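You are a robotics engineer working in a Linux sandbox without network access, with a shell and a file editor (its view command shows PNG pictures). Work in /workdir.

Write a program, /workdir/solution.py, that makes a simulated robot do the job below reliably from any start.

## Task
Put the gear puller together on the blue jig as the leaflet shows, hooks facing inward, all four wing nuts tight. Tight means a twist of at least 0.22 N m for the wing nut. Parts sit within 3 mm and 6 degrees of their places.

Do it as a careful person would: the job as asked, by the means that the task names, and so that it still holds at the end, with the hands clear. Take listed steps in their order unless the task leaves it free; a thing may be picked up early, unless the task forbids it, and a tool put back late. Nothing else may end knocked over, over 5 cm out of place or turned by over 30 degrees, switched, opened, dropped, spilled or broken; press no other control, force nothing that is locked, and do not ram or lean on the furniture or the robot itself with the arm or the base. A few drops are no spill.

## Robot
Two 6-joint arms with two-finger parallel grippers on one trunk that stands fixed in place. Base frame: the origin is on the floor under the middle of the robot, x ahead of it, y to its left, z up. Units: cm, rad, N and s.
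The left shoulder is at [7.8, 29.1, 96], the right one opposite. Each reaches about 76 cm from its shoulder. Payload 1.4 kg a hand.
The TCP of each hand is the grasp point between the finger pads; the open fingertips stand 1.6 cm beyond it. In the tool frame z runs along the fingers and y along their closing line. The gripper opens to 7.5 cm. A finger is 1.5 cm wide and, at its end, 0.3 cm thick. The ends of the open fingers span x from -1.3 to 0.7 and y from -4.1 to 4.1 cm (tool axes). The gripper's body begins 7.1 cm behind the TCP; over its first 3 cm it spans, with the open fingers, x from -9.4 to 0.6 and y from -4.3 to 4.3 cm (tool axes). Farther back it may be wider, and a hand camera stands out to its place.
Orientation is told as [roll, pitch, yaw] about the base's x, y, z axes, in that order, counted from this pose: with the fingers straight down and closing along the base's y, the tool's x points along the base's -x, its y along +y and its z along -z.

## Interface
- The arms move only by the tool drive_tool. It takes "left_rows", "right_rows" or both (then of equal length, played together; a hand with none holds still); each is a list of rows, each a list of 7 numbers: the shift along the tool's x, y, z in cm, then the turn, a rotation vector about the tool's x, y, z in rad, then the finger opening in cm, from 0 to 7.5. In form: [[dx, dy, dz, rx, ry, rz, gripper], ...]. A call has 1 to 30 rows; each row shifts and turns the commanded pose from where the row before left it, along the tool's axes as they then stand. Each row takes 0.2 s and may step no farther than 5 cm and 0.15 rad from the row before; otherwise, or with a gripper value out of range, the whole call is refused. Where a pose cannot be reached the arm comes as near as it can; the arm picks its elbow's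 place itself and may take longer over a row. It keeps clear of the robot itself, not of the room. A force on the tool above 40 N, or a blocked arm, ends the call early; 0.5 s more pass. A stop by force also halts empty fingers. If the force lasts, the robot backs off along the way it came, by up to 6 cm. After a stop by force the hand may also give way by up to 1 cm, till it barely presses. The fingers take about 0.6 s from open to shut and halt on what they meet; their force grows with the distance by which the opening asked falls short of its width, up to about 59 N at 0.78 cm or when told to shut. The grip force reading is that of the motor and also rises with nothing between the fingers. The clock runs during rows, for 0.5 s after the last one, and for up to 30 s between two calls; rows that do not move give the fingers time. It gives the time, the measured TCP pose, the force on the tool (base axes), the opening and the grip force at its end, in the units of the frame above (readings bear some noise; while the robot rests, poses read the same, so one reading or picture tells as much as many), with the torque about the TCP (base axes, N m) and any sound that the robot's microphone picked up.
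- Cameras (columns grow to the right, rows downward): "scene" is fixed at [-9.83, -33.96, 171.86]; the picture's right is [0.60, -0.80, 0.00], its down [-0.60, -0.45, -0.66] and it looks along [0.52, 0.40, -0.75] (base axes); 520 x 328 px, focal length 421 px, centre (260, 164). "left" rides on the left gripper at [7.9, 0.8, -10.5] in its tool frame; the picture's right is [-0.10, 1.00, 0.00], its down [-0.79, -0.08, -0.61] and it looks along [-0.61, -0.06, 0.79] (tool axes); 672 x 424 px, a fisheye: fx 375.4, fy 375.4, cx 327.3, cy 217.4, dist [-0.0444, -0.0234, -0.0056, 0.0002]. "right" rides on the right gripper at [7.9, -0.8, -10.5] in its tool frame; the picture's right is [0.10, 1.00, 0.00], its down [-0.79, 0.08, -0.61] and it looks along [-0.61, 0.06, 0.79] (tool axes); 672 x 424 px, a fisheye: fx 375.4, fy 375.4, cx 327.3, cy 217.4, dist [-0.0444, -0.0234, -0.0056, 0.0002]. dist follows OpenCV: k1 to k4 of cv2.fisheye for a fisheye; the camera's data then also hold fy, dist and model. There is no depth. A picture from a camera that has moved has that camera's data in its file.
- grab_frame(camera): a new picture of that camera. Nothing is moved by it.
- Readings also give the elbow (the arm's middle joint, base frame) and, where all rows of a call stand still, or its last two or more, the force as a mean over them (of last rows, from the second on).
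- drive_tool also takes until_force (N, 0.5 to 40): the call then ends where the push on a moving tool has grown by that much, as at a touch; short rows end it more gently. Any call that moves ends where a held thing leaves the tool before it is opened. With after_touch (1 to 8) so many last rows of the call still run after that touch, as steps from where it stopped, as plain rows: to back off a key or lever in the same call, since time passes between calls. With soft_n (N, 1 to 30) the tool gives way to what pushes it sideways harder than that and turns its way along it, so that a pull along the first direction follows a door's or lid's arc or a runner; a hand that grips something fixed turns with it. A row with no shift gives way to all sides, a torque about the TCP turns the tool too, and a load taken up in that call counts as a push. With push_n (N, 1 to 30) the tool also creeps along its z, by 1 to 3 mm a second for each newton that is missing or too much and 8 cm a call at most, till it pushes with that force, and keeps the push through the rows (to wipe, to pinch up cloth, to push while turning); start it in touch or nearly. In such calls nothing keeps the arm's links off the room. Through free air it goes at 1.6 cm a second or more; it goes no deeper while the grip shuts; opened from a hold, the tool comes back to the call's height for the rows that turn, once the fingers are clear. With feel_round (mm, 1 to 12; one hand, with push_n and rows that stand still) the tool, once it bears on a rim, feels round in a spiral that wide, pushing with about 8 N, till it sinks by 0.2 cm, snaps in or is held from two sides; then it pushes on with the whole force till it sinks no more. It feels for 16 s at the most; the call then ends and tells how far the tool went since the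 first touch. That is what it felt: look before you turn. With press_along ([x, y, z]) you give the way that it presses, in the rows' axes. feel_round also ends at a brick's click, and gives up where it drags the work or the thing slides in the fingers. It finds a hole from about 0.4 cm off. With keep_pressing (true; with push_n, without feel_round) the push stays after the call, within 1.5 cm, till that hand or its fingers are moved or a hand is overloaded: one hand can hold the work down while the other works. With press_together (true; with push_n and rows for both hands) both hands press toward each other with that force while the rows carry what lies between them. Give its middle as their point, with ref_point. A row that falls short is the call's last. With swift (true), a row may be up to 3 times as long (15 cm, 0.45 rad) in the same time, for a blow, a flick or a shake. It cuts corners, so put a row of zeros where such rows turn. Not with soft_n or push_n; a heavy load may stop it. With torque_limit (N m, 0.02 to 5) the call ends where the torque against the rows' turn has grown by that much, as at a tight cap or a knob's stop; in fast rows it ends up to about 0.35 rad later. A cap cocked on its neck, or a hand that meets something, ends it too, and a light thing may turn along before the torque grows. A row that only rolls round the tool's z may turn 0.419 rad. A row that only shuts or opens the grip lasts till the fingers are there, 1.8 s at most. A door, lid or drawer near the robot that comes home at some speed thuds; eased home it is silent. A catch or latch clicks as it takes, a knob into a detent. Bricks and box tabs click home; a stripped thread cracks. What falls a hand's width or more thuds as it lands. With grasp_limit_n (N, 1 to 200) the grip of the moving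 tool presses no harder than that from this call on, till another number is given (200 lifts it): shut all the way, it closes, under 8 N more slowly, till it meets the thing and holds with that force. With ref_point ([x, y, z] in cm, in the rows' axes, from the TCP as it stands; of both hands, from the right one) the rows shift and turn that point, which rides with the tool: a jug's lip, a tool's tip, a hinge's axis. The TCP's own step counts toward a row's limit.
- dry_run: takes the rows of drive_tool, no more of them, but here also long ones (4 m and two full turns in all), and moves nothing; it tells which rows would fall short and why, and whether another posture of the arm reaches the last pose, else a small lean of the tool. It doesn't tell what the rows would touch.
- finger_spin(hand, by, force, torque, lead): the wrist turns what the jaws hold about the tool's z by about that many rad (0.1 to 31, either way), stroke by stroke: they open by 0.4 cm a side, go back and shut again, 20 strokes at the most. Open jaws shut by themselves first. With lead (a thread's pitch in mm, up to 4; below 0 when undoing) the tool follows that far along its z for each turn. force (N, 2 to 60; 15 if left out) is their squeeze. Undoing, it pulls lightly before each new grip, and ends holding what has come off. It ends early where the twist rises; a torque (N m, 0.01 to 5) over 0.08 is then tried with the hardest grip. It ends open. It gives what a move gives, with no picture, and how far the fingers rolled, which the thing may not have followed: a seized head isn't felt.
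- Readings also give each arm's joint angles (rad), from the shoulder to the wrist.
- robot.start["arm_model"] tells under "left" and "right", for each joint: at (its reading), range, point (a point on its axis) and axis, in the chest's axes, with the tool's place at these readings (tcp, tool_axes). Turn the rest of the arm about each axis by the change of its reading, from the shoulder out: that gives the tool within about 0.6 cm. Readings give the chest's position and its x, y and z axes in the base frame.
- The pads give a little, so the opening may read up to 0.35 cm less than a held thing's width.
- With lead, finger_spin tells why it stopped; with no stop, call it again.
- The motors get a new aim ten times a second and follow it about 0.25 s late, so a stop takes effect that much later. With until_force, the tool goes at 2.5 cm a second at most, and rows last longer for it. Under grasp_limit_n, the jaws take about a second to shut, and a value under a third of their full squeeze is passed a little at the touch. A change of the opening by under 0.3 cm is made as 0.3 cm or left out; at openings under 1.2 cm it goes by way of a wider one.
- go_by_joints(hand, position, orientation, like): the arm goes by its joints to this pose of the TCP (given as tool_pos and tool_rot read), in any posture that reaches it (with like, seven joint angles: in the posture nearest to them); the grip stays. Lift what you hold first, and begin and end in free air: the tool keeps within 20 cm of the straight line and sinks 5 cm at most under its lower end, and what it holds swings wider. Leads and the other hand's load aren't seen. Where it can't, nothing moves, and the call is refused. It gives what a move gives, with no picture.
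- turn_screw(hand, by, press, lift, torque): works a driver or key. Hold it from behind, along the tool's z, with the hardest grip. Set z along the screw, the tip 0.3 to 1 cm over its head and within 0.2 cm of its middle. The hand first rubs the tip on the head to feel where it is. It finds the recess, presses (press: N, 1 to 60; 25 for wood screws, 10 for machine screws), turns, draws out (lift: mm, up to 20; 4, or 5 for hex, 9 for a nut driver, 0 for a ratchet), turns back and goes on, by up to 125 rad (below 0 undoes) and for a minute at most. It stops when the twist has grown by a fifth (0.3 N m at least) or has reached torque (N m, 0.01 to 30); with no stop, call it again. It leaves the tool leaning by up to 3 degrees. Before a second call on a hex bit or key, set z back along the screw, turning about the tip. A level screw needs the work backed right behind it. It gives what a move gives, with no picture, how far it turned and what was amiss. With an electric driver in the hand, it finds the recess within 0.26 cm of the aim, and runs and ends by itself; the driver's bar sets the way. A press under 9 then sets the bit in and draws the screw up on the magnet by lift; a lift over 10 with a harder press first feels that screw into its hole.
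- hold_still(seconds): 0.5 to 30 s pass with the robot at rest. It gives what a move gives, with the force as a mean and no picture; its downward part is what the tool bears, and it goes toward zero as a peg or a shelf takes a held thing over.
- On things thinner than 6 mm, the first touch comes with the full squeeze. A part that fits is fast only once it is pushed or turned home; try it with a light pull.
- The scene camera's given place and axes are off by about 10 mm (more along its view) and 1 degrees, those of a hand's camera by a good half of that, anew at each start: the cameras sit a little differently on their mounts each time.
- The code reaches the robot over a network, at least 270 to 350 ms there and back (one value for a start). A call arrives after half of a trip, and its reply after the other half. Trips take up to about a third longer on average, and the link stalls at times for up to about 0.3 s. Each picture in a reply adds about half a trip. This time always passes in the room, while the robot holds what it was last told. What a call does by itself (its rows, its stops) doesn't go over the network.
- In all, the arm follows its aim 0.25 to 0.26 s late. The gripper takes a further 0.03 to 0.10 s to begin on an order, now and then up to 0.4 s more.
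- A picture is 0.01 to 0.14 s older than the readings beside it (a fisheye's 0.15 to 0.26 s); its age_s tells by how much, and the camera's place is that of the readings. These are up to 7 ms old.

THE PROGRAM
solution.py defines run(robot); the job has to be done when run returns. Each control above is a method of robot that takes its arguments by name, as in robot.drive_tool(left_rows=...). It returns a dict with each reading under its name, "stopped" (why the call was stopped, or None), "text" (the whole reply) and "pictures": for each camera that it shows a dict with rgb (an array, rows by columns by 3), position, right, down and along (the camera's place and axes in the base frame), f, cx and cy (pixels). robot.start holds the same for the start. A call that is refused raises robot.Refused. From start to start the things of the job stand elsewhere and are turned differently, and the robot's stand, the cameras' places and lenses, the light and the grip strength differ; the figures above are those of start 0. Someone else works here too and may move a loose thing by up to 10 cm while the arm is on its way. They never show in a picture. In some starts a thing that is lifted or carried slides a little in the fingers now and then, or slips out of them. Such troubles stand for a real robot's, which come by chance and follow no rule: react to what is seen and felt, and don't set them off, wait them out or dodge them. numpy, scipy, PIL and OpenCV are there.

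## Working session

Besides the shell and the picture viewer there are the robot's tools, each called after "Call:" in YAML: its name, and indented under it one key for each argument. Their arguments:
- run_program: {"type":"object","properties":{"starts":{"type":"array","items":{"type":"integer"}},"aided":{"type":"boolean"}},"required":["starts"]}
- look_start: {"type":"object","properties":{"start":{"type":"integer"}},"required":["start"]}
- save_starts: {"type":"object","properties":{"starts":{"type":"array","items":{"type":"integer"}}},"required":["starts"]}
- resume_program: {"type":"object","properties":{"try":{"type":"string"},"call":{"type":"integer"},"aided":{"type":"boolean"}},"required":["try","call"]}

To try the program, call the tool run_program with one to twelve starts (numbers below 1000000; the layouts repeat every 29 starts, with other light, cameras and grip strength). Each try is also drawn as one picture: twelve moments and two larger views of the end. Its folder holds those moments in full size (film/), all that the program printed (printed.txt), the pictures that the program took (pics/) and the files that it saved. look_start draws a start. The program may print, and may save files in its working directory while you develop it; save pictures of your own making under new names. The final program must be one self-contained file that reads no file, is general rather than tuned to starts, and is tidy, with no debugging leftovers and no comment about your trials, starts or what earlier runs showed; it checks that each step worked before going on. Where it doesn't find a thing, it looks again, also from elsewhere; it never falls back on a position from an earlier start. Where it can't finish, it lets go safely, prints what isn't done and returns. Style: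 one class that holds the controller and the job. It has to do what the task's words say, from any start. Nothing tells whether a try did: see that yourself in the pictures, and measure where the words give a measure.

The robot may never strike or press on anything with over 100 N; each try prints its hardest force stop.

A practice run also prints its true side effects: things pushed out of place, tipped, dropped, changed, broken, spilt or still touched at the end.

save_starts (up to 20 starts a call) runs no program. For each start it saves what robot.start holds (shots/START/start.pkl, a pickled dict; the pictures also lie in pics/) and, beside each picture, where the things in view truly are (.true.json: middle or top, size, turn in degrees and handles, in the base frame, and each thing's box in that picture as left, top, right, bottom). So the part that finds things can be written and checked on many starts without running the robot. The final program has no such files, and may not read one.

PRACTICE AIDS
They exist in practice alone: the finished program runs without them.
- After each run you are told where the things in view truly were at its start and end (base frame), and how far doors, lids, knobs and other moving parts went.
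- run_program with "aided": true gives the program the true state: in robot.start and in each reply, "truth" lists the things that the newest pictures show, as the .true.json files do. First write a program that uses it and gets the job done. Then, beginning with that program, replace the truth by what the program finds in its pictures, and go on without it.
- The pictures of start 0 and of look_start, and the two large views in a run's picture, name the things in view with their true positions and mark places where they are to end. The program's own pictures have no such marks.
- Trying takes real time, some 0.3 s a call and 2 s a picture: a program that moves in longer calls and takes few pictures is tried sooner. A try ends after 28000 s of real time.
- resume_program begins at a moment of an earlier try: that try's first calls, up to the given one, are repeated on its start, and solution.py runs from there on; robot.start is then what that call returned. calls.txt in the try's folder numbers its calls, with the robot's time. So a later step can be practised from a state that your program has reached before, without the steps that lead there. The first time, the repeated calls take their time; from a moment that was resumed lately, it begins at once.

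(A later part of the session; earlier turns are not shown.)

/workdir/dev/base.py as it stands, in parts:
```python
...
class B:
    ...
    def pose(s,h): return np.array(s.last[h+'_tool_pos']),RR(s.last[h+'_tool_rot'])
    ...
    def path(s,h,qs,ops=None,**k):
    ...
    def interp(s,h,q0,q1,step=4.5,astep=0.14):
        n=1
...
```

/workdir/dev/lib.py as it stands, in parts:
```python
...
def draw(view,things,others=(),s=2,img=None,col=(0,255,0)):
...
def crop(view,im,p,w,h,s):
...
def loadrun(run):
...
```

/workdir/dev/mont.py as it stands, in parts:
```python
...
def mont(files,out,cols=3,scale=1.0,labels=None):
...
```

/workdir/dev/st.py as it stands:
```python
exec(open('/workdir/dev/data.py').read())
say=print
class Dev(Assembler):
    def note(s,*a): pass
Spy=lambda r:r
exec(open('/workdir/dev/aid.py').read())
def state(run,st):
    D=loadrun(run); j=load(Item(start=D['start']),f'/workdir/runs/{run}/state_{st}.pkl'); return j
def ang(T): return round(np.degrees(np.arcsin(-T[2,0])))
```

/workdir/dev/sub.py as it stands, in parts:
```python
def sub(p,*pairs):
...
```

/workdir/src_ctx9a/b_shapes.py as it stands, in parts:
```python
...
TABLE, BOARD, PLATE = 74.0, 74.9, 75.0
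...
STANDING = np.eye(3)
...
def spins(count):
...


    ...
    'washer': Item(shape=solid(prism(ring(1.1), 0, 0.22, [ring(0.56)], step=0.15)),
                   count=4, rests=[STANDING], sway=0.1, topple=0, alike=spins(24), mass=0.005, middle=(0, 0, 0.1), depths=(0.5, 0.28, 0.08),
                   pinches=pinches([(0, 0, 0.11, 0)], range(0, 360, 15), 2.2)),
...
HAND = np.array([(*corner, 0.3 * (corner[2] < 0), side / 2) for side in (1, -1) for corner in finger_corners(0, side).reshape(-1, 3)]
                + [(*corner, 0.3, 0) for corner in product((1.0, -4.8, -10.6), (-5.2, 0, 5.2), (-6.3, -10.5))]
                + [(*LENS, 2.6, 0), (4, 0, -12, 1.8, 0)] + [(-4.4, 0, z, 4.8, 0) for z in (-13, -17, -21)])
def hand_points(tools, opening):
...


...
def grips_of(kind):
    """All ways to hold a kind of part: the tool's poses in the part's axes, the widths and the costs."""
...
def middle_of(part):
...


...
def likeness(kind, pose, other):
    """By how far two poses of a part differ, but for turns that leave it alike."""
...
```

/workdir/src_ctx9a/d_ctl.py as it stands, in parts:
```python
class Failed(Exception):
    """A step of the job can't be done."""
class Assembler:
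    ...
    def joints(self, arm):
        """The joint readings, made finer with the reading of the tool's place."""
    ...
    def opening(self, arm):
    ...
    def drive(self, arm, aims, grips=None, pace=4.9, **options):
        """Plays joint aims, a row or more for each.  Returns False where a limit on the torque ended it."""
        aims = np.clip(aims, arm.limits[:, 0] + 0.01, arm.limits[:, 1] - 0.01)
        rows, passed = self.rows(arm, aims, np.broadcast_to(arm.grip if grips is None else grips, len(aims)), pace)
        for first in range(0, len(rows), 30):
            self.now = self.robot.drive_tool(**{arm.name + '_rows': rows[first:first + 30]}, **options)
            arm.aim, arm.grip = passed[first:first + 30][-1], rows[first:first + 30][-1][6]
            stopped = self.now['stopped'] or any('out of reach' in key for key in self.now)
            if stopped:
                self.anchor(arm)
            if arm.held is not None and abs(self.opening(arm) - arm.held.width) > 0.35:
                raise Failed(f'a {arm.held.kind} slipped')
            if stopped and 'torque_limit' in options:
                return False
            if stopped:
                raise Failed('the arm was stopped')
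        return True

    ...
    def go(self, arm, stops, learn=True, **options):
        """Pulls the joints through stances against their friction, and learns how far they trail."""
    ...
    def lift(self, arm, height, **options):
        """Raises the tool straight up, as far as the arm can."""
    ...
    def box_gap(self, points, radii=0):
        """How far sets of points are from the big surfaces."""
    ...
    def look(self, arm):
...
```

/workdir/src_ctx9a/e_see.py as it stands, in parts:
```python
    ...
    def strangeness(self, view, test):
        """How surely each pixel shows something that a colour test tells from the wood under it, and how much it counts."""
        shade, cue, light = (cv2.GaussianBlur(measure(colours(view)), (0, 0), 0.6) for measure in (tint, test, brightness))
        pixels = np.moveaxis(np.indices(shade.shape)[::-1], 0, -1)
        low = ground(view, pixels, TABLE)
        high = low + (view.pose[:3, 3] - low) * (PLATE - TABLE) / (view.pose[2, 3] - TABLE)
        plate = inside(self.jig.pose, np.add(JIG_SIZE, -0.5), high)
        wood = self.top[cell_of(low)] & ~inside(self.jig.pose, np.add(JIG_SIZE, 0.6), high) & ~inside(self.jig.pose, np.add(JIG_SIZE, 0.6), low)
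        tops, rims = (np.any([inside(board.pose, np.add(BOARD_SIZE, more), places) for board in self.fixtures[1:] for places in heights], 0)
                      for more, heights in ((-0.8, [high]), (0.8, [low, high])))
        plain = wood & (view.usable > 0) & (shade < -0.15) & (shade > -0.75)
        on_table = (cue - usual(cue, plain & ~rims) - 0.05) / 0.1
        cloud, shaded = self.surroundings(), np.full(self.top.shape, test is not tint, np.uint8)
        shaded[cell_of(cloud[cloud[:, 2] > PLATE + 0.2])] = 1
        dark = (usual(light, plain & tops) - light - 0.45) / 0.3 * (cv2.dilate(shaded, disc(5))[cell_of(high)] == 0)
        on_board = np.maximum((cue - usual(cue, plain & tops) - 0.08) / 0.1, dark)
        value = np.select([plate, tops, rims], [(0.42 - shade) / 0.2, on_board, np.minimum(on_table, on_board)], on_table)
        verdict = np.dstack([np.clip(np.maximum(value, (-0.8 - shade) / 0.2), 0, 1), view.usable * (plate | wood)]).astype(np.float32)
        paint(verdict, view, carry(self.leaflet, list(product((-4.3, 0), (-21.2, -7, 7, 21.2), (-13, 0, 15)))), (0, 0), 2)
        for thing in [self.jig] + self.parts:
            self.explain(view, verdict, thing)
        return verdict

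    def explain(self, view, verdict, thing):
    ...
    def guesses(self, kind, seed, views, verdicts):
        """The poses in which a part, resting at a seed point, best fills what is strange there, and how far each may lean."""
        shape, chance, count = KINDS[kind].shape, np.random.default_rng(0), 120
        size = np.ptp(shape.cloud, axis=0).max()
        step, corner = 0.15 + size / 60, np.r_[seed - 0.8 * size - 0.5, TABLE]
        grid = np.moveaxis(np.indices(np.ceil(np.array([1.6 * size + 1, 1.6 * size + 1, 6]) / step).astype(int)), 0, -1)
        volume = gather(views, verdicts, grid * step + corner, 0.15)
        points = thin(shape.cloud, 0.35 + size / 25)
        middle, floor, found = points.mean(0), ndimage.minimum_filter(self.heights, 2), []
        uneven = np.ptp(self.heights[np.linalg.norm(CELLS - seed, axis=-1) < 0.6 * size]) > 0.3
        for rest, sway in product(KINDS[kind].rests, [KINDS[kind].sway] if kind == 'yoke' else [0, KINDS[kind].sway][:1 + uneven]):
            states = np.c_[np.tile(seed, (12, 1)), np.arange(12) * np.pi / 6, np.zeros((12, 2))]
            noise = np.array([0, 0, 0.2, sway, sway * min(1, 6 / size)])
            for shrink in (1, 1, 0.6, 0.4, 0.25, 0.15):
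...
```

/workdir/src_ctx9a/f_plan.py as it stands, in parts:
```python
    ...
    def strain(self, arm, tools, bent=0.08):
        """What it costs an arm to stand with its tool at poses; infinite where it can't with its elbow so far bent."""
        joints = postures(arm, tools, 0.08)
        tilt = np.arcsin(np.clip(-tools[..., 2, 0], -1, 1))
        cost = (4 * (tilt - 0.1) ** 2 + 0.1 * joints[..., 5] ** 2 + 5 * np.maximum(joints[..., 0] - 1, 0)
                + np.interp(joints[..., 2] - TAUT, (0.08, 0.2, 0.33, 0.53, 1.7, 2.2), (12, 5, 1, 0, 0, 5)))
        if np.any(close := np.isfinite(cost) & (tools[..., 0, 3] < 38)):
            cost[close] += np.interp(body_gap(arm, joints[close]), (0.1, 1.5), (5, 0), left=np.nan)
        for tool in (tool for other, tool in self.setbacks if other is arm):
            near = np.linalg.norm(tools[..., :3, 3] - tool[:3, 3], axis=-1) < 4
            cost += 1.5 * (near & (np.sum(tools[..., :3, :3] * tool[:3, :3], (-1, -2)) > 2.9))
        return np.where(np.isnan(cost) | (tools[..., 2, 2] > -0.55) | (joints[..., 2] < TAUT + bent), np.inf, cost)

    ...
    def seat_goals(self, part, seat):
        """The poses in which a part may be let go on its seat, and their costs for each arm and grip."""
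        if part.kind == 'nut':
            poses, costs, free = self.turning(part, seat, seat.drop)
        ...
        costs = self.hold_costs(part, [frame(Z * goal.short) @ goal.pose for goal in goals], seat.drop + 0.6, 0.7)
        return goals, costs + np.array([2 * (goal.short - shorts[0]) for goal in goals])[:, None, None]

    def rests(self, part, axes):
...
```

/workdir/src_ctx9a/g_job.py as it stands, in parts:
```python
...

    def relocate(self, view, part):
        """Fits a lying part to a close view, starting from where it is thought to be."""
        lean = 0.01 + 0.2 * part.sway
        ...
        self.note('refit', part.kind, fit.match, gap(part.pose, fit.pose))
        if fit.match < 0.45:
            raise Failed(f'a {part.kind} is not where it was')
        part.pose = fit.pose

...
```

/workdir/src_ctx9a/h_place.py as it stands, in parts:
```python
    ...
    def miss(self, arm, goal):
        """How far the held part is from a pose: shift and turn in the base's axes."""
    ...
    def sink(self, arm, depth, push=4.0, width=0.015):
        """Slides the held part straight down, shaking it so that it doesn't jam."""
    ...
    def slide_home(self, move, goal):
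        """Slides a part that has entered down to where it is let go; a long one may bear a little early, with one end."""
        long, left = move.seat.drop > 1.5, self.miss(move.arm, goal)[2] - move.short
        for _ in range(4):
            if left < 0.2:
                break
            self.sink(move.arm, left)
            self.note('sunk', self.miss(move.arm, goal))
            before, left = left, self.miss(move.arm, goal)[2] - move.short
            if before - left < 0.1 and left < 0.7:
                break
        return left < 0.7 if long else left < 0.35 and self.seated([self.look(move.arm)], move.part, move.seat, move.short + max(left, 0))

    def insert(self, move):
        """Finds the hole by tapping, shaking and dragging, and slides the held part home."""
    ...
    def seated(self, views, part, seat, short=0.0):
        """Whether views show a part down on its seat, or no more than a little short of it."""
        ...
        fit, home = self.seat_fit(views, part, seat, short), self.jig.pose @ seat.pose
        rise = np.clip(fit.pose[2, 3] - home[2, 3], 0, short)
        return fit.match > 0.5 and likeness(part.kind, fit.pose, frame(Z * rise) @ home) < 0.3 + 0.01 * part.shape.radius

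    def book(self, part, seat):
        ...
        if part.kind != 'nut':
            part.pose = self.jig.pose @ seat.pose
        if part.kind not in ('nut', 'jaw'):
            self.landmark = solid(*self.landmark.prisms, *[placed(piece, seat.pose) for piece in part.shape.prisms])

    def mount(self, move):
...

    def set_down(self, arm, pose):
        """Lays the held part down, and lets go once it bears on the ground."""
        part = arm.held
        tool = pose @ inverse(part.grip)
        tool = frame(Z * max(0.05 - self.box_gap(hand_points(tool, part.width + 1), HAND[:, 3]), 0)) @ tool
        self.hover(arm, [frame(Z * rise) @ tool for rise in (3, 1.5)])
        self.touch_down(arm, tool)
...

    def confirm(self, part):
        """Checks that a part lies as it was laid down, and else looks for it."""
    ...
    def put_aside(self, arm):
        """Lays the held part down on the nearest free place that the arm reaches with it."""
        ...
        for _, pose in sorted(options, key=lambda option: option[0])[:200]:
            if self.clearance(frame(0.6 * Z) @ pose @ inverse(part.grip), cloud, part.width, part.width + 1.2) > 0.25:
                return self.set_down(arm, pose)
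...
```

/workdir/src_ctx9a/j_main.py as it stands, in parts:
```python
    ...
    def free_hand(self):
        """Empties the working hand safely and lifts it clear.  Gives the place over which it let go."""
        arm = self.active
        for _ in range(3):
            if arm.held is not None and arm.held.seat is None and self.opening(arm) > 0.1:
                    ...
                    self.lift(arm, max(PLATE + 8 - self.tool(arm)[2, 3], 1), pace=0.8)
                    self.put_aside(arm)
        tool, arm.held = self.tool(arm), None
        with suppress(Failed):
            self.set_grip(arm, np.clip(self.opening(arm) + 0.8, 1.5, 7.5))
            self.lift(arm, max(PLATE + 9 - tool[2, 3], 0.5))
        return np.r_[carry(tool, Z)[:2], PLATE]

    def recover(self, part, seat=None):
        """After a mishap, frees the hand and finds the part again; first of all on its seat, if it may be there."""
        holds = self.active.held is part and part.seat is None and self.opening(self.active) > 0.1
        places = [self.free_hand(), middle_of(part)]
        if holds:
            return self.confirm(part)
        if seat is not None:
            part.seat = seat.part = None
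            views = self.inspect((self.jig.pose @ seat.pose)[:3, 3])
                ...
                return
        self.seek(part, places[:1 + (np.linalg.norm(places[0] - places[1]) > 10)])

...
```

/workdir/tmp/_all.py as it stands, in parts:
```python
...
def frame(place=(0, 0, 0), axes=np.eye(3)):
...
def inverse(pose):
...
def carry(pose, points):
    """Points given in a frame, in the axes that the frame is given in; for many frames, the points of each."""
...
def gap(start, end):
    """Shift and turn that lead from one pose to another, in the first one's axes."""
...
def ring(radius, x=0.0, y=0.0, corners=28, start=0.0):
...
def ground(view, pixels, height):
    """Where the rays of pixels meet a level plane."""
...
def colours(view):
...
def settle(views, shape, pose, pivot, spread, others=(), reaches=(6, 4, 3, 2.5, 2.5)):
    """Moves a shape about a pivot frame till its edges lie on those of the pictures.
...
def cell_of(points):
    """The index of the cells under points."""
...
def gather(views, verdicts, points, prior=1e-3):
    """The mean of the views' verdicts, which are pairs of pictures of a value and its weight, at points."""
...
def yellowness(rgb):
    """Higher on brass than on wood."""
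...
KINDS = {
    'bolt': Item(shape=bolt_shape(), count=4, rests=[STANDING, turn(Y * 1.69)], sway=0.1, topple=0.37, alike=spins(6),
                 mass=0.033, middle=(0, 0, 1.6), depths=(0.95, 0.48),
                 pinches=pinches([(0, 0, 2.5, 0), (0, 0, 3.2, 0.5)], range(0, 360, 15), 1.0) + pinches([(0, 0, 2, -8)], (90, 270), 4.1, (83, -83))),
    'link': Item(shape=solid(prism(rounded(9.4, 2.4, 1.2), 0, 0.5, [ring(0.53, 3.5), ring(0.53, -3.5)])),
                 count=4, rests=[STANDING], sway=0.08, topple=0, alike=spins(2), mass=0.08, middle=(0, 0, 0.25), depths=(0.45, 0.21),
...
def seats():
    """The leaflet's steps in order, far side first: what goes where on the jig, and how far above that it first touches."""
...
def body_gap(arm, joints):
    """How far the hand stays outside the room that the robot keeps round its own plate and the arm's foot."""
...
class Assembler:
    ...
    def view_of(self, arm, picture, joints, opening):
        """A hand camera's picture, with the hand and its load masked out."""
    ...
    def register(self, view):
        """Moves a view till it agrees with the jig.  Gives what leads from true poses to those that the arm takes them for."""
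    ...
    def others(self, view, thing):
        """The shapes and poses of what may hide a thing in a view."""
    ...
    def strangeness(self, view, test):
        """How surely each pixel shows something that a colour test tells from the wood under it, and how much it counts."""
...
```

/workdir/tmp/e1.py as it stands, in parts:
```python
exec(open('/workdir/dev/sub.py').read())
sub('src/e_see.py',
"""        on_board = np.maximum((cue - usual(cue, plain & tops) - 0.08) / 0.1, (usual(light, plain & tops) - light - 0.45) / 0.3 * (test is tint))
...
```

```bash
cd /workdir && cp -r src src_ctx10_start && python3 - <<'E'
import sys; sys.path.insert(0,'dev')
from sub import sub
sub('src/f_plan.py',
"""            cost[close] += np.interp(body_gap(arm, joints[close]), (0.1, 1.5), (5, 0), left=np.nan)
""",
"""            resting, pressing = (body_gap(arm, joints[close] + (0, press, 0, 0, 0, 0)) for press in (0, 0.045))
            cost[close] += np.where(resting < 0.1, np.nan, np.interp(np.minimum(resting, pressing), (-1, 0.1, 1.3), (20, 5, 0)))
""",
"cost += 1.5 * (near &","cost += 2.5 * (near &",
"""        return goals, costs + np.array([2 * (goal.short - shorts[0]) for goal in goals])[:, None, None]
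""",
"""        edge_on = np.interp(-grips_of('washer').tools[:, 2, 0], (0.43, 0.5, 0.58, 0.8), (0, 1.5, 9, 16)) if part.kind == 'washer' else 0
        return goals, costs + edge_on + np.array([2 * (goal.short - shorts[0]) for goal in goals])[:, None, None]
""")
sub('src/h_place.py',
"""        long, left = move.seat.drop > 1.5, self.miss(move.arm, goal)[2] - move.short
        for _ in range(4):
            if left < 0.2:
                break
            self.sink(move.arm, left)
            self.note('sunk', self.miss(move.arm, goal))
            before, left = left, self.miss(move.arm, goal)[2] - move.short
            if before - left < 0.1 and left < 0.7:
                break
        return left < 0.7 if long else left < 0.35 and self.seated([self.look(move.arm)], move.part, move.seat, move.short + max(left, 0))
""",
"""        long, rise = move.seat.drop > 1.5, self.miss(move.arm, goal)[2]
        low = move.short if long else min(move.short, 0.4)
        for _ in range(4):
            if rise < low + 0.2:
                break
            self.sink(move.arm, rise - low)
            self.note('sunk', self.miss(move.arm, goal))
            before, rise = rise, self.miss(move.arm, goal)[2]
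            if before - rise < 0.1 and rise < move.short + 0.7:
                break
        if long:
            return rise < move.short + 0.7
        return rise < move.short + 0.35 and self.seated([self.look(move.arm)], move.part, move.seat, max(rise, move.short))
""",
"""        rise = np.clip(fit.pose[2, 3] - home[2, 3], 0, short)
        return fit.match > 0.5 and likeness(part.kind, fit.pose, frame(Z * rise) @ home) < 0.3 + 0.01 * part.shape.radius
""",
"""        rise = fit.pose[2, 3] - home[2, 3]
        self.note('verdict', fit.match, gap(home, fit.pose))
        off = likeness(part.kind, fit.pose, frame(Z * np.clip(rise, 0, short)) @ home)
        return fit.match > 0.5 and rise < 0.74 * seat.drop and off < 0.3 + 0.01 * part.shape.radius
""",
"""            part.pose = self.jig.pose @ seat.pose
        if part.kind not in""",
"""            part.pose = self.jig.pose @ seat.pose
            points = carry(part.pose, part.shape.cloud)
            np.maximum.at(self.heights, cell_of(points), points[:, 2])
        if part.kind not in""",
'''    def set_down(self, arm, pose):
        """Lays the held part down, and lets go once it bears on the ground."""
        part = arm.held
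        tool = pose @ inverse(part.grip)
        tool = frame(Z * max(0.05 - self.box_gap(hand_points(tool, part.width + 1), HAND[:, 3]), 0)) @ tool
''',
'''    def laying(self, part, pose):
        """The tool's pose that lays a held part down; higher where the fingers reach below the part."""
        tool = pose @ inverse(part.grip)
        return frame(Z * np.clip(0.05 - self.box_gap(hand_points(tool, part.width + 1), HAND[:, 3]), 0, 2)) @ tool

    def set_down(self, arm, pose):
        """Lays the held part down, and lets go once it bears on the ground."""
        part, tool = arm.held, self.laying(arm.held, pose)
''',
"frame(0.6 * Z) @ pose @ inverse(part.grip), cloud","frame(0.6 * Z) @ self.laying(part, pose), cloud")
sub('src/g_job.py',
"def relocate(self, view, part):","def relocate(self, view, part, least=0.45):",
"""        if fit.match < 0.45:
            raise Failed(f'a {part.kind} is not where""","""        if fit.match < least:
            raise Failed(f'a {part.kind} is not where""")
sub('src/j_main.py',
'''Gives the place over which it let go."""
        arm = self.active
''','''Returns whether it laid a part down."""
        arm, laid = self.active, False
''',
"""                    self.put_aside(arm)
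        tool, arm.held = self.tool(arm), None
""","""                    self.put_aside(arm)
                    laid = True
        arm.held = None
""",
"""            self.lift(arm, max(PLATE + 9 - tool[2, 3], 0.5))
        return np.r_[carry(tool, Z)[:2], PLATE]
""","""            self.lift(arm, max(PLATE + 9 - self.tool(arm)[2, 3], 0.5))
        return laid
""",
"""        holds = self.active.held is part and part.seat is None and self.opening(self.active) > 0.1
        places = [self.free_hand(), middle_of(part)]
        if holds:
            return self.confirm(part)
        if seat is not None:
""","""        if self.free_hand():
            return self.confirm(part)
        places = [np.r_[carry(self.tool(self.active), Z)[:2], PLATE], middle_of(part)]
        near = np.linalg.norm(places[0] - places[1]) < 10
        if seat is None and near:
            with suppress(Failed):
                return self.relocate(self.look(self.active), part, 0.62)
        if seat is not None:
""",
"places[:1 + (np.linalg.norm(places[0] - places[1]) > 10)]","places[:1] if near else places")
sub('src/d_ctl.py',
"""            if stopped:
                raise Failed('the arm was stopped')
""","""            sagging = arm.held is not None and 'blocked' in str(stopped) and np.abs(aims[-1] - arm.aim).max() < 0.1
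            if stopped:
                return sagging or self.give_up('the arm was stopped')
""".replace("""            if stopped:
                return sagging or self.give_up('the arm was stopped')
""","""            if sagging:
                break
            if stopped:
                raise Failed('the arm was stopped')
"""))
sub('src/e_see.py',
"""        value = np.select([plate, tops, rims], [(0.42 - shade) / 0.2, on_board, np.minimum(on_table, on_board)], on_table)
        verdict = np.dstack([np.clip(np.maximum(value, (-0.8 - shade) / 0.2), 0, 1), view.usable * (plate | wood)]).astype(np.float32)
""","""        on_plate, red = ((0.42 - shade) / 0.2, (-0.8 - shade) / 0.2) if test is tint else ((cue - 0.1) / 0.15, 0)
        value = np.select([plate, tops, rims], [on_plate, on_board, np.minimum(on_table, on_board)], on_table)
        verdict = np.dstack([np.clip(np.maximum(value, red), 0, 1), view.usable * (plate | wood)]).astype(np.float32)
""",
"""        for thing in [self.jig] + self.parts:
            self.explain(view, verdict, thing)
""","""        for thing in [self.jig] + self.parts if test is tint else [part for part in self.parts if part.seat is None or part.kind == 'washer']:
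            self.explain(view, verdict, thing)
""",
"1.6 * size + 1, 6])","1.6 * size + 1, 7.5])")
sub('src/b_shapes.py',"count=4, rests=[STANDING], sway=0.1, topple=0, alike=spins(24)","count=4, rests=[STANDING], sway=0.3, topple=0, alike=spins(24)")
E
grep -n 'washer\|####' runs/034_start61/log.txt | grep -v 'slot\|held\|review' | cut -c1-190 | sed -n '12,110p'; cat dev/aid.py | head -60
```

```text
172:######## seat 7 jaw t 539.3 cpu 43 real 9.1
186:######## seat 8 jaw t 576.7 cpu 44 real 9.7
200:######## seat 9 link t 612.7 cpu 45 real 10.2
220:######## seat 10 link t 694.8 cpu 48 real 11.3
234:######## seat 11 washer t 734.3 cpu 49 real 11.9
235:417 === move washer washer left True 3.67 [43.4, -16.4, 75.5] 35.01 2.20 734.30
236:422 refit washer 0.76 [  1.4  -7.9   0.2 | -0.2  -0.0   0.4]
265:464 seat washer 0.53 [  0.0   0.0   7.3 | -0.3   0.1   0.0] else (0.8, array([-0.01, -0.01,  0.96, -0.01,  0.  ,  0.  ]))
267:467 seat washer 0.42 [  0.0   0.0  -0.1 | -0.0  -0.0   0.0] else (0.42, array([-0.02,  0.02,  0.86, -0.15, -0.4 ,  0.02]))
268:467 !! trouble a washer is not on its seat
272:475 seat washer 0.41 [ -0.1  -0.1  -0.1 | -0.1  -0.0   0.0] else (0.37, array([ 0.01, -0.07,  0.56,  0.01,  0.  ,  0.  ]))
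273:475 seat washer 0.41 [ -0.1  -0.1  -0.1 | -0.1  -0.0   0.0] else (0.37, array([ 0.01, -0.07,  0.56,  0.01,  0.  ,  0.  ]))
277:481 identify [ 43.6 -12.2] ['washer* t28 m0.63 r0.23', 'washer* t29 m0.51 r0.25']
279:481 identify [ 53.2 -12.2] ['washer* t23 m0.48 r0.21', 'washer* t28 m0.54 r0.18']
284:481 identify [ 40.8 -11.8] ['washer t0 m0.38 r0.23', 'washer t0 m0.48 r0.36']
286:481 identify [ 60.4 -12.6] ['washer* t23 m0.42 r0.16', 'washer* t25 m0.46 r0.18']
287:481 identify [ 56.8 -12.6] ['washer* t22 m0.40 r0.16', 'washer* t24 m0.45 r0.18']
288:481 identify [54.4 23.8] ['washer* t23 m0.30 r0.10', 'washer* t24 m0.38 r0.18']
289:481 identify [ 63.2 -12.6] ['washer* t23 m0.41 r0.16', 'washer* t24 m0.45 r0.18']
290:481 identify [46.4 -7.4] ['washer* t34 m0.21 r0.08', 'washer* t37 m0.24 r0.21']
291:481 identify [ 60.8 -23.8] ['washer* t42 m0.32 r0.17', 'washer* t43 m0.34 r0.17']
293:481 identify [ 60.4 -17.4] ['washer* t38 m0.36 r0.16', 'washer* t40 m0.36 r0.17']
294:481 identify [ 60.8 -28.2] ['washer* t42 m0.35 r0.19', 'washer* t42 m0.33 r0.20']
300:489 identify [48. 29.] ['washer* t34 m0.37 r0.12', 'washer* t33 m0.25 r0.17']
304:489 identify [50.4 23.8] ['washer* t22 m0.38 r0.16', 'washer* t22 m0.40 r0.17']
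305:489 identify [52.8 23.8] ['washer* t42 m0.26 r0.10', 'washer* t42 m0.33 r0.13']
306:489 identify [54.4 23.8] ['washer* t19 m0.34 r0.15', 'washer* t20 m0.42 r0.19']
307:489 identify [44.8 23.8] ['washer* t40 m0.39 r0.16', 'washer* t40 m0.42 r0.16']
309:489 identify [ 60.  -21.8] ['washer* t24 m0.39 r0.15', 'washer* t26 m0.42 r0.16']
310:489 identify [ 60.  -27.8] ['washer* t26 m0.29 r0.10', 'washer* t27 m0.28 r0.09']
311:489 identify [ 55.6 -20.6] ['washer* t40 m0.43 r0.14', 'washer* t41 m0.44 r0.14']
313:489 identify [40.4 23. ] ['washer t0 m0.32 r0.15', 'washer t0 m0.34 r0.14']
314:489 identify [ 55.6 -22.2] ['washer* t31 m0.40 r0.15', 'washer* t32 m0.41 r0.14']
315:489 identify [ 60.  -23.8] ['washer* t26 m0.29 r0.09', 'washer* t27 m0.27 r0.10']
316:489 identify [ 60.  -31.8] ['washer* t28 m0.25 r0.09', 'washer* t29 m0.29 r0.12']
317:489 identify [ 60.8 -12.6] ['washer* t26 m0.15 r0.04', 'washer* t26 m0.14 r0.05']
322:489 identify [ 55.6 -25. ] ['washer* t26 m0.20 r0.07', 'washer* t29 m0.22 r0.08']
323:489 identify [46.4 -9.8] ['washer t0 m0.27 r0.12', 'washer t0 m0.28 r0.14']
324:489 identify [ 64.  -12.6] ['washer* t23 m0.18 r0.06', 'washer* t23 m0.13 r0.08']
325:489 identify [40.8 21.4] ['washer t0 m0.37 r0.19', 'washer t0 m0.38 r0.16']
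332:489 identify [44.4 21.8] ['washer t0 m0.26 r0.10', 'washer t0 m0.30 r0.14']
333:489 identify [ 55.6 -29.4] ['washer* t36 m0.19 r0.07', 'washer* t36 m0.20 r0.07']
334:489 identify [ 55.6 -27.8] ['washer* t32 m0.18 r0.06', 'washer* t32 m0.14 r0.05']
345:497 identify [48. 29.] ['washer* t33 m0.34 r0.13', 'washer* t34 m0.36 r0.14']
346:497 identify [52.  38.6] ['washer t0 m0.36 r0.20', 'washer t0 m0.47 r0.34']
349:497 identify [43.2 39. ] ['washer* t35 m0.47 r0.18', 'washer* t35 m0.48 r0.19']
350:497 identify [50.8 23.8] ['washer* t28 m0.35 r0.15', 'washer* t29 m0.31 r0.13']
351:497 identify [44.8 23.8] ['washer* t41 m0.45 r0.15', 'washer* t41 m0.45 r0.15']
354:497 identify [ 60.  -21.8] ['washer* t27 m0.42 r0.16', 'washer* t28 m0.46 r0.17']
355:497 identify [40.4 23.8] ['washer* t10 m0.24 r0.09', 'washer* t11 m0.26 r0.10']
356:497 identify [ 60.8 -12.6] ['washer* t25 m0.15 r0.05', 'washer* t25 m0.15 r0.06']
357:497 identify [ 60.  -27.4] ['washer* t24 m0.38 r0.13', 'washer* t25 m0.38 r0.12']
358:497 identify [ 60.  -31.8] ['washer* t29 m0.32 r0.11', 'washer* t30 m0.35 r0.14']
360:497 identify [46.4 -9.8] ['washer t0 m0.28 r0.13', 'washer t0 m0.28 r0.13']
361:497 identify [ 55.6 -20.6] ['washer* t30 m0.39 r0.14', 'washer* t32 m0.40 r0.15']
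362:497 identify [ 63.6 -12.6] ['washer* t25 m0.18 r0.06', 'washer* t26 m0.17 r0.05']
369:497 identify [46.  -7.4] ['washer t0 m0.23 r0.08', 'washer t0 m0.28 r0.14']
371:497 identify [ 55.6 -25. ] ['washer* t28 m0.29 r0.10', 'washer* t30 m0.31 r0.11']
372:497 identify [ 42.4 -30.6] ['washer* t42 m0.30 r0.12', 'washer* t44 m0.32 r0.15']
379:503 identify [36.4 23. ] ['washer* t24 m0.27 r0.09', 'washer* t24 m0.24 r0.13']
380:503 identify [51.6 23.4] ['washer* t26 m0.19 r0.06', 'washer* t27 m0.27 r0.09']
381:503 identify [49.2 23.8] ['washer* t41 m0.27 r0.13', 'washer* t41 m0.27 r0.13']
382:503 identify [46.  23.8] ['washer* t23 m0.22 r0.07', 'washer* t24 m0.28 r0.10']
383:503 identify [ 60.  -21.8] ['washer* t27 m0.42 r0.16', 'washer* t28 m0.46 r0.17']
385:503 identify [ 60.8 -12.6] ['washer* t25 m0.15 r0.05', 'washer* t25 m0.15 r0.06']
386:503 identify [ 60.  -27.4] ['washer* t24 m0.38 r0.13', 'washer* t25 m0.38 r0.12']
388:503 identify [ 60.  -31.8] ['washer* t29 m0.32 r0.11', 'washer* t30 m0.35 r0.14']
390:503 identify [46.4 -9.8] ['washer t0 m0.28 r0.13', 'washer t0 m0.28 r0.13']
391:503 identify [ 55.6 -20.6] ['washer* t30 m0.39 r0.14', 'washer* t32 m0.40 r0.15']
392:503 identify [ 63.6 -12.6] ['washer* t25 m0.18 r0.06', 'washer* t26 m0.17 r0.05']
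400:503 identify [28.  22.2] ['washer t0 m0.21 r0.07', 'washer t0 m0.21 r0.07']
403:503 identify [46.  -7.4] ['washer t0 m0.23 r0.08', 'washer t0 m0.28 r0.14']
406:503 identify [36.8 21.4] ['washer* t31 m0.28 r0.10', 'washer* t31 m0.16 r0.12']
407:503 identify [ 55.6 -25. ] ['washer* t29 m0.32 r0.11', 'washer* t30 m0.33 r0.11']
408:503 identify [ 42.4 -30.6] ['washer* t42 m0.30 r0.12', 'washer* t43 m0.28 r0.13']
413:503 === move washer washer right True 4.39 [43.4, -28.1, 75.5] 40.14 2.20 927.60
414:508 refit washer 0.84 [  0.4   2.8   0.2 |  0.1  -0.0  -0.4]
447:564 seat washer 0.50 [ -0.0   0.0   7.5 | -0.1   0.1   0.0] else (0.78, array([ 0.06, -0.07,  0.96,  0.03, -0.01, -0.  ]))
449:567 seat washer 0.34 [ -0.1  -0.2  -0.5 |  0.2   0.1  -0.0] else (0.36, array([ 0.01, -0.05,  0.91, -0.8 ,  0.03, -0.01]))
450:567 !! trouble a washer is not on its seat
454:577 seat washer 0.37 [  0.0   0.1  -0.1 | -0.1  -0.1  -0.0] else (0.35, array([ 0.07, -0.06,  1.02,  0.61,  0.61,  0.  ]))
455:577 seat washer 0.37 [  0.0   0.1  -0.1 | -0.1  -0.1  -0.0] else (0.35, array([ 0.07, -0.06,  1.02,  0.61,  0.61,  0.  ]))
460:583 identify [ 44.4 -12.2] ['washer* t30 m0.73 r0.32', 'washer* t31 m0.29 r0.29']
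461:583 === move washer washer right True 4.13 [45.2, -12.3, 75.3] 14.92 2.20 1090.10
462:588 refit washer 0.38 [ -1.2  -2.0  -0.6 |  0.4  -0.6  -0.7]
463:588 !! trouble a washer is not where it was
469:596 identify [ 60.  -18.2] ['washer* t40 m0.44 r0.19', 'washer* t42 m0.38 r0.15']
470:596 identify [ 55.6 -17. ] ['washer* t34 m0.43 r0.16', 'washer* t37 m0.46 r0.19']
474:596 identify [52.8 23.4] ['washer* t15 m0.45 r0.19', 'washer* t14 m0.56 r0.29']
475:596 identify [52.  21.4] ['washer* t28 m0.44 r0.21', 'washer* t29 m0.25 r0.22']
476:596 identify [ 55.6 -20.2] ['washer* t34 m0.42 r0.16', 'washer* t36 m0.36 r0.12']
477:596 identify [ 60. -25.] ['washer* t30 m0.59 r0.30', 'washer* t31 m0.60 r0.32']
491:596 identify [ 46.4 -10.2] ['washer t0 m0.28 r0.19', 'washer t0 m0.30 r0.15']
493:596 identify [50.  21.4] ['washer* t29 m0.49 r0.20', 'washer* t29 m0.40 r0.18']
496:596 identify [53.6  6.2] ['washer* t38 m0.34 r0.14', 'washer* t38 m0.40 r0.16']
498:596 === move washer washer right True 4.95 [60.0, -22.7, 75.8] 21.55 2.20 1118.50
499:599 refit washer 0.35 [  7.0 -17.0   1.8 |  0.2   0.4  -0.4]
500:599 !! trouble a washer is not where it was
504:607 identify [ 60.4 -33. ] ['washer* t47 m0.64 r0.27', 'washer* t49 m0.64 r0.25']

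def dump(j,name):
    """the job's state, for resume_program"""
    idx=lambda L,x: None if x is None else next(k for k,y in enumerate(L) if y is x)
    d=dict(arms=[{k:v for k,v in vars(a).items() if k!='held'} for a in j.arms],held=[idx(j.parts,a.held) for a in j.arms],active=idx(j.arms,j.active),
      fixtures=[f.pose for f in j.fixtures],boxes=j.boxes,stand=j.stand,leaflet=j.leaflet,top=j.top,heights=None if j.heights is None else j.heights.astype(np.float32),
      parts=[{**{k:v for k,v in vars(p).items() if k!='shape'},'seat':idx(j.seats,p.seat)} for p in j.parts],tight=[s.tight for s in j.seats],n=j.robot.n)
    pickle.dump(d,open(f'state_{name}.pkl','wb')); say('STATE',name,j.robot.n)
def load(robot,path,cls=None):
    d=pickle.load(open(path,'rb')); j=(cls or Dev).__new__(cls or Dev)
    j.robot=Spy(robot); j.robot.n=d['n']; j.now=robot.start; j.log=[]; j.t0=time.time()
    j.arms=[Item(**a,held=None) for a in d['arms']]; j.active=None if d['active'] is None else j.arms[d['active']]
    j.jig=Item(kind='jig',shape=jig_shape(),pose=d['fixtures'][0]); j.seats=seats(); j.sightings=[]
    for k in ('boxes','stand','leaflet','top','heights'): setattr(j,k,d[k])
    j.fixtures=[j.jig]+[Item(kind=k,shape=s,pose=p) for (k,s),p in zip(BOARDS.items(),d['fixtures'][1:])]
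    j.parts=[Item(**p,shape=KINDS[p['kind']].shape) for p in d['parts']]
    for p in j.parts:
        if p.seat is not None: p.seat=j.seats[p.seat]; p.seat.part=p
    for s,t in zip(j.seats,d['tight']): s.tight=t
    for a,h in zip(j.arms,d['held']): a.held=None if h is None else j.parts[h]
    return j
_load=load
def load(robot,path,cls=None):
    j=_load(robot,path,cls); j.landmark,j.setbacks,j.chance=j.jig.shape,[],np.random.default_rng(0)
    stand=Assembler(Item(start=pickle.load(open('/workdir/shots/0/start.pkl','rb')))).stand; j.boxes=stand+j.boxes[len(j.stand):]; j.stand=stand
    for seat in j.seats:
        if seat.part: j.book(seat.part,seat)
    return j
```

```bash
cd /workdir && (FULL=1 python3 dev/plansim.py 8 3 24 27 13 > tmp/p1.txt 2>&1 &) ; FULL=1 python3 dev/plansim.py 9 10 25 18 19 > tmp/p2.txt 2>&1; sleep 20; cat tmp/p1.txt tmp/p2.txt
```

```text
{'bolt': 2244, 'link': 252, 'washer': 1512, 'nut': 604, 'jaw': 2084, 'yoke': 2764} 1.7569160461425781
8 [56. 15.] 43s y~L20(6) bL35 bL25 b~R30 bL5 b~L-38^(10) bL5 l~R35(8) lL40 lR45 yL15/8 j~L50(35) jL45(18) jL5 l~R35(9) lL35 lR45(5) wL30(9) w~R5(8) wL25 w~R5(7) wL10 w~R5(7) wL5 nL45(6) nL30 n~R5 nL10 nL45
3 [48.  8.] 33s bL20 bR40 bR30 bR45 l~R20(5) lL15 lR25 yL20 jL-25 jL15 l~R20(6) lL15 lR25 wL30(6) w~R5(7) wL10 wR25 wR15 nL30 nL35 nR35 n~R-33T^(14) nR15
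Traceback (most recent call last):
  File "/workdir/dev/plansim.py", line 28, in <module>
    for s in sys.argv[1:]: sim(int(s))
                           ~~~^^^^^^^^
  File "/workdir/dev/plansim.py", line 5, in sim
    j=job(s); t=time.time(); out=[]
  File "<string>", line 15, in job
KeyError: 24
{'bolt': 2244, 'link': 252, 'washer': 1512, 'nut': 604, 'jaw': 2084, 'yoke': 2764} 1.761944055557251
9 [51. -5.] 21s y~R37/-32(12) bR30 bR30 bR30 bR5 l~R15(7) lL35 lR15 yR25 j~L5(13) jR45(9) jL25 l~R15(7) lL35 lR20 wR30 wR25 wR15 wR5 nR40 nL35 nL25 nR5
10 [ 52. -11.] 24s bR30 bR25 bR5 bR45 l~R15(9) lL45 lR10 y~L15(5) yR-0 j~L10(14) jR15/-11(11) jL40 l~R20(9) lL45 lR25 wR25 wR25 wR10 wR5 nR35 nR30 nR15T nR30T
25 [52. -9.] 31s j~L39/11(28) bR30 bR30 bR15 b~R35T^(15) b~R-38^(9) bR5 l~R25(9) lL45 lR20 y~L18/-24(12) yL24/16 jR25/-11(12) jL40 l~R20(9) lL45(5) lR30 wR30 wR25 wR15 wR5 nR35(5) nR35 nR15 nR5
18 [46. 26.] 25s n~L5 bL10 bL-10 bL20 bR45 lL25 lL35 yL5 j~L35(6) jL10 jL5 lL45 l~R15(6) lL15 wL10 wL5 wL15 wL25 nL10 nL5 n~R-0 nL10 n~R5 nL10
19 [41. 30.] 24s bL-10 bL-15 bL20 bL45 lL10 lL10 yL5 jL20 jL20 lL25 lL35(6) wL5 wL5 wL5 wL5 nL-5 nL10 nL40(5) n~R-33T^(15) n~R5 nL-0
```

```bash
cd /workdir && cat > tmp/w1.py <<'E'
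exec(open('/workdir/dev/st.py').read())
def views_of(j,D,a,b):
    out=[]
    for e in D['pics']:
        if a<=e['n']<=b:
            arm=next(x for x in j.arms if x.name==e['h']); p=dict(e['pic']); p['rgb']=rgb(e)
            v=j.view_of(arm,p,e['q'],e['op']); v.raw=p['rgb']; v.n=e['n']; out.append(v)
    return out
if __name__=='__main__':
    run,st,a,b=sys.argv[1],sys.argv[2],int(sys.argv[3]),int(sys.argv[4])
    j=state(run,st); D=loadrun(run); V=views_of(j,D,a,b); print([v.n for v in V])
    ims=[]
    for v in V[:3]:
        ver=j.strangeness(v,yellowness); y=cv2.GaussianBlur(yellowness(colours(v)),(0,0),0.6)
        ims+=[cv2.rotate((255*(v.raw[:,:,::-1]/255)**0.7).astype(np.uint8),cv2.ROTATE_180),cv2.rotate(np.dstack([np.uint8(np.clip(y*350,0,255))]*2+[np.uint8(np.maximum(np.clip(y*350,0,255),255*ver[...,0]*ver[...,1]))]),cv2.ROTATE_180)]
    mont(ims,'/workdir/tmp/a.png',2,1,['']*len(ims))
E
python3 tmp/w1.py 034_start61 s11 476 481
```

```text
[477, 479, 481]
```

View /workdir/tmp/a.png

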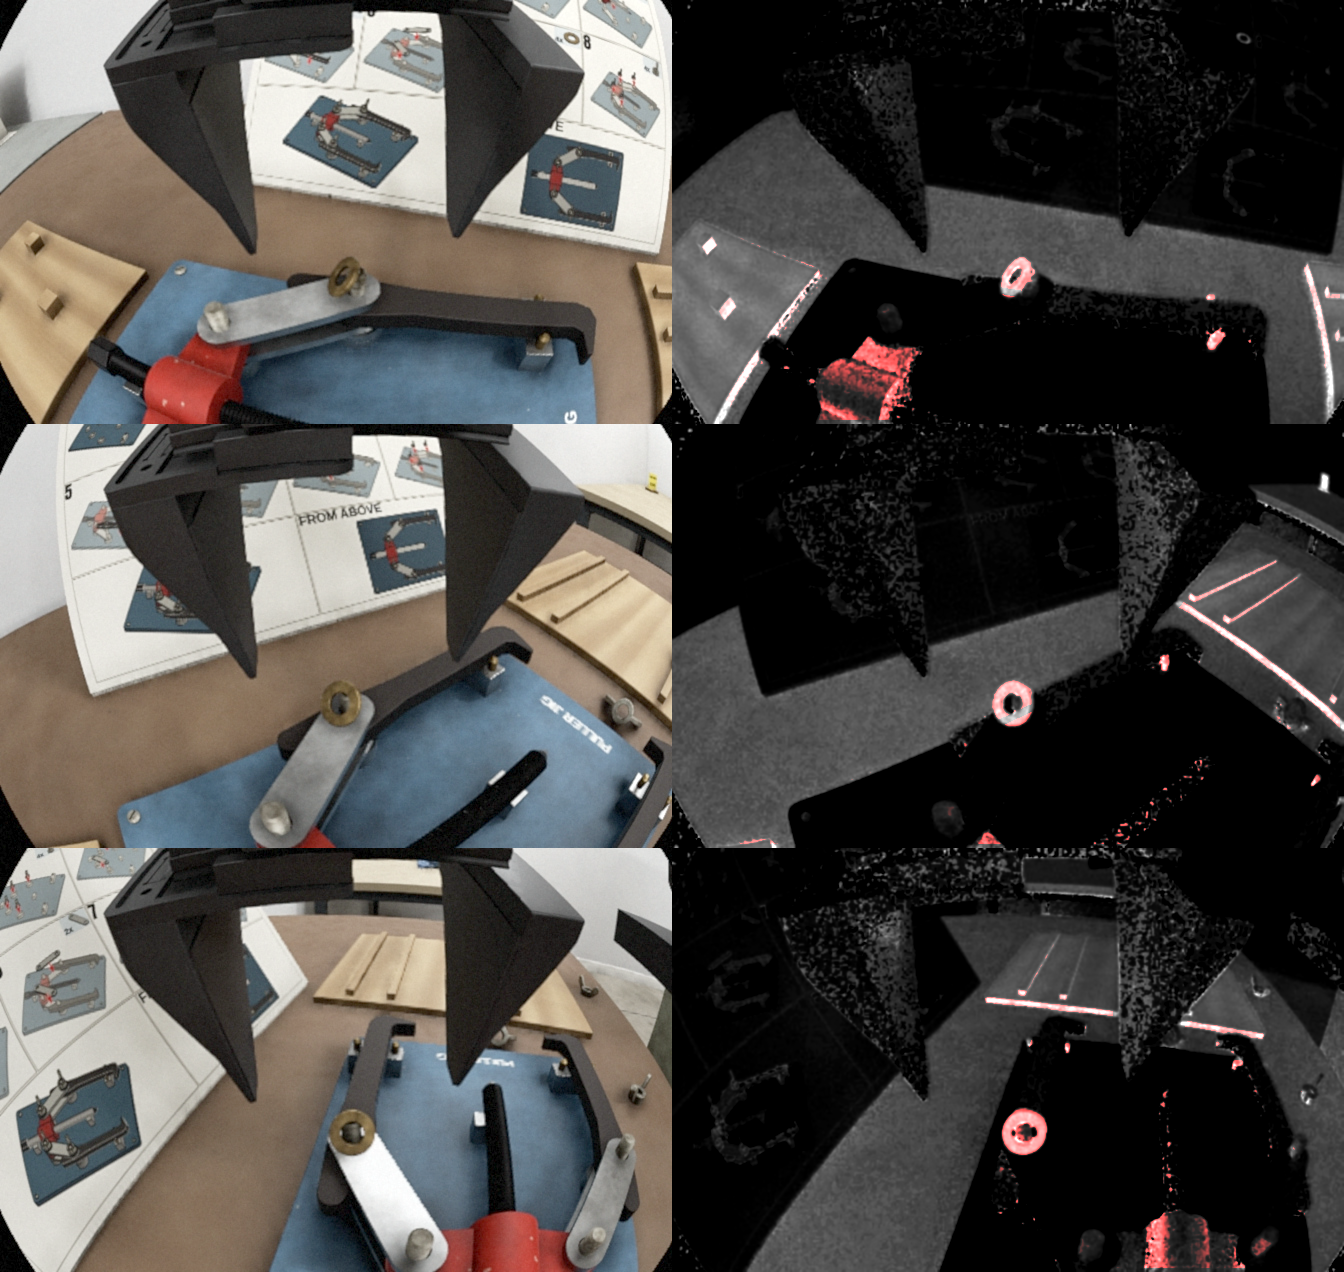

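```bash
cd /workdir && grep -H -A12 'trouble a washer' runs/03[24]_*/log.txt | grep 'trouble a washer\|seat washer' | cut -c1-200; cat > tmp/w2.py <<'E'
exec(open('/workdir/tmp/w1.py').read().split("if __name__")[0])
ims=[]
for run,st,n in [a.split(':') for a in sys.argv[1:]]:
    n=int(n); j=state(run,st); D=loadrun(run); V=views_of(j,D,n-6,n); seat=j.seats[int(st[1:])]
    for v in V: j.register(v)
    home=j.jig.pose@seat.pose; sh=KINDS['washer'].shape; oth=j.others(V[0],None)
    rng=np.random.default_rng(0); P=np.c_[ring(0.85),np.full(28,0.11)]
    ver=[np.dstack([np.clip((cv2.GaussianBlur(yellowness(colours(v)),(0,0),0.6)-0.3)/0.2,0,1),v.usable]).astype(np.float32) for v in V]
    N=40000; R=Rotation.from_rotvec(np.c_[rng.uniform(-1.3,1.3,(N,2)),np.zeros(N)]).as_matrix(); T=np.c_[rng.normal(0,.6,(N,2)),rng.uniform(-0.5,1.8,N)]+home[:3,3]
    f=gather(V,ver,(P[::2]@R.transpose(0,2,1)+T[:,None])).mean(1)
    fits=[settle(V,sh,frame(T[k],R[k]),frame(T[k],R[k]),np.array([.2,.2,.2,.2,.2,.01]),oth,(4,3,3,2.5,2.5)) for k in np.argsort(-f)[:12]]
    b=max(fits,key=lambda f:f.match); print(run,n,[v.n for v in V],'fill',f.max().round(2),'match',round(b.match,2),(b.pose[:3,3]-home[:3,3]).round(2),'normal',b.pose[:3,2].round(2),'tilt',np.degrees(np.arccos(b.pose[2,2])).round())
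    for v in V[:3]: ims.append(crop(v,draw(v,[(sh,b.pose)],oth,3),home[:3,3]+Z*.5,110,90,3))
mont(ims,'/workdir/tmp/a.png',3,1,['']*len(ims))
E

```

```text
runs/034_start61/log.txt:467 !! trouble a washer is not on its seat
runs/034_start61/log.txt-475 seat washer 0.41 [ -0.1  -0.1  -0.1 | -0.1  -0.0   0.0] else (0.37, array([ 0.01, -0.07,  0.56,  0.01,  0.  ,  0.  ]))
runs/034_start61/log.txt-475 seat washer 0.41 [ -0.1  -0.1  -0.1 | -0.1  -0.0   0.0] else (0.37, array([ 0.01, -0.07,  0.56,  0.01,  0.  ,  0.  ]))
runs/034_start61/log.txt:567 !! trouble a washer is not on its seat
runs/034_start61/log.txt-577 seat washer 0.37 [  0.0   0.1  -0.1 | -0.1  -0.1  -0.0] else (0.35, array([ 0.07, -0.06,  1.02,  0.61,  0.61,  0.  ]))
runs/034_start61/log.txt-577 seat washer 0.37 [  0.0   0.1  -0.1 | -0.1  -0.1  -0.0] else (0.35, array([ 0.07, -0.06,  1.02,  0.61,  0.61,  0.  ]))
runs/034_start61/log.txt:588 !! trouble a washer is not where it was
runs/034_start61/log.txt:599 !! trouble a washer is not where it was
runs/034_start61/log.txt:618 !! trouble a washer is not where it was
runs/034_start61/log.txt:639 !! trouble a washer is not where it was
runs/034_start61/log.txt:667 !! trouble a washer is not where it was
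runs/034_start61/log.txt:680 !! trouble a washer is not where it was
runs/034_start61/log.txt:790 !! trouble a washer would not go into its place
runs/034_start61/log.txt:801 !! trouble a washer is not where it was
runs/034_start61/log.txt:848 !! trouble a washer is not on its seat
runs/034_start61/log.txt-856 seat washer 0.54 [  0.2  -0.1   0.6 |  0.0   0.3   0.0] else (0.65, array([0.01, 0.03, 0.25, 0.04, 0.04, 0.  ]))
runs/034_start61/log.txt:899 !! trouble a washer is not on its seat
runs/034_start61/log.txt-908 seat washer 0.76 [  0.4   0.3  -0.0 | -0.2  -0.1  -0.0] else (0.78, array([ 0.04,  0.05,  0.07, -0.04,  0.03, -0.  ]))
runs/034_start66/log.txt:739 !! trouble a washer would not go into its place
runs/034_start66/log.txt:854 !! trouble a washer is not on its seat
runs/034_start66/log.txt-862 seat washer 0.47 [ -0.0  -0.1   0.1 |  0.0   0.0   0.0] else (0.56, array([-0.07, -0.05,  0.32, -0.  , -0.  ,  0.  ]))
runs/034_start66/log.txt-862 seat washer 0.47 [ -0.0  -0.1   0.1 |  0.0   0.0   0.0] else (0.56, array([-0.07, -0.05,  0.32, -0.  , -0.  ,  0.  ]))
runs/034_start66/log.txt:924 !! trouble a washer slipped
runs/034_start66/log.txt-932 seat washer 0.28 [ -0.2   0.2  -0.7 | -0.2  -0.2  -0.0] else (0.29, array([ 0.1 , -0.04,  0.83, -0.23, -0.38, -0.  ]))
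runs/034_start66/log.txt-932 seat washer 0.28 [ -0.2   0.2  -0.7 | -0.2  -0.2  -0.0] else (0.29, array([ 0.1 , -0.04,  0.83, -0.23, -0.38, -0.  ]))
runs/034_start66/log.txt:972 !! trouble a washer slipped
runs/034_start73/log.txt:408 !! trouble a washer is not on its seat
runs/034_start73/log.txt-416 seat washer 0.69 [  0.4  -0.2   0.0 |  0.1   0.1  -0.0] else (0.7, array([ 0.05, -0.03,  0.09, -0.05,  0.02,  0.  ]))
runs/034_start73/log.txt:447 !! trouble a washer is not on its seat
runs/034_start73/log.txt-455 seat washer 0.79 [  0.2   0.1   0.3 | -0.0  -0.1  -0.0] else (0.77, array([-0.  , -0.01,  0.13, -0.04, -0.02,  0.  ]))
runs/034_start77/log.txt:527 !! trouble a washer is not on its seat
runs/034_start77/log.txt-535 seat washer 0.73 [  0.7  -0.2   0.1 | -0.0  -0.1  -0.0] else (0.75, array([ 0.09, -0.03,  0.07,  0.01,  0.06,  0.  ]))
```

```bash
cd /workdir && grep '####' runs/034_start61/log.txt | tail -3;  grep '####' runs/034_start66/log.txt | tail -2; python3 tmp/w2.py 034_start61:s11:475 034_start61:s11:577 034_start66:s11:932 034_start66:s11:862
```

```text
######## seat 11 washer t 734.3 cpu 49 real 11.9
######## seat 12 washer t 1688.1 cpu 210 real 31.0
######## seat 13 washer t 1791.4 cpu 215 real 33.0
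######## seat 12 washer t 1644.2 cpu 147 real 30.1
######## seat 13 washer t 1843.9 cpu 165 real 32.8
034_start61 475 [471, 473, 475] fill 0.89 match 0.77 [-0.11  0.48  0.84] normal [-0.23  0.72  0.65] tilt 49.0
034_start61 577 [573, 575, 577] fill 0.52 match 0.64 [-0.76  1.54 -0.16] normal [-0.51  0.23  0.83] tilt 34.0
034_start66 932 [928, 930, 932] fill 0.8 match 0.63 [-0.05  0.08 -0.27] normal [ 0.22 -0.39  0.89] tilt 27.0
034_start66 862 [858, 860, 862] fill 0.82 match 0.54 [-0.1  -0.04 -0.4 ] normal [ 0.59 -0.22  0.78] tilt 39.0
```

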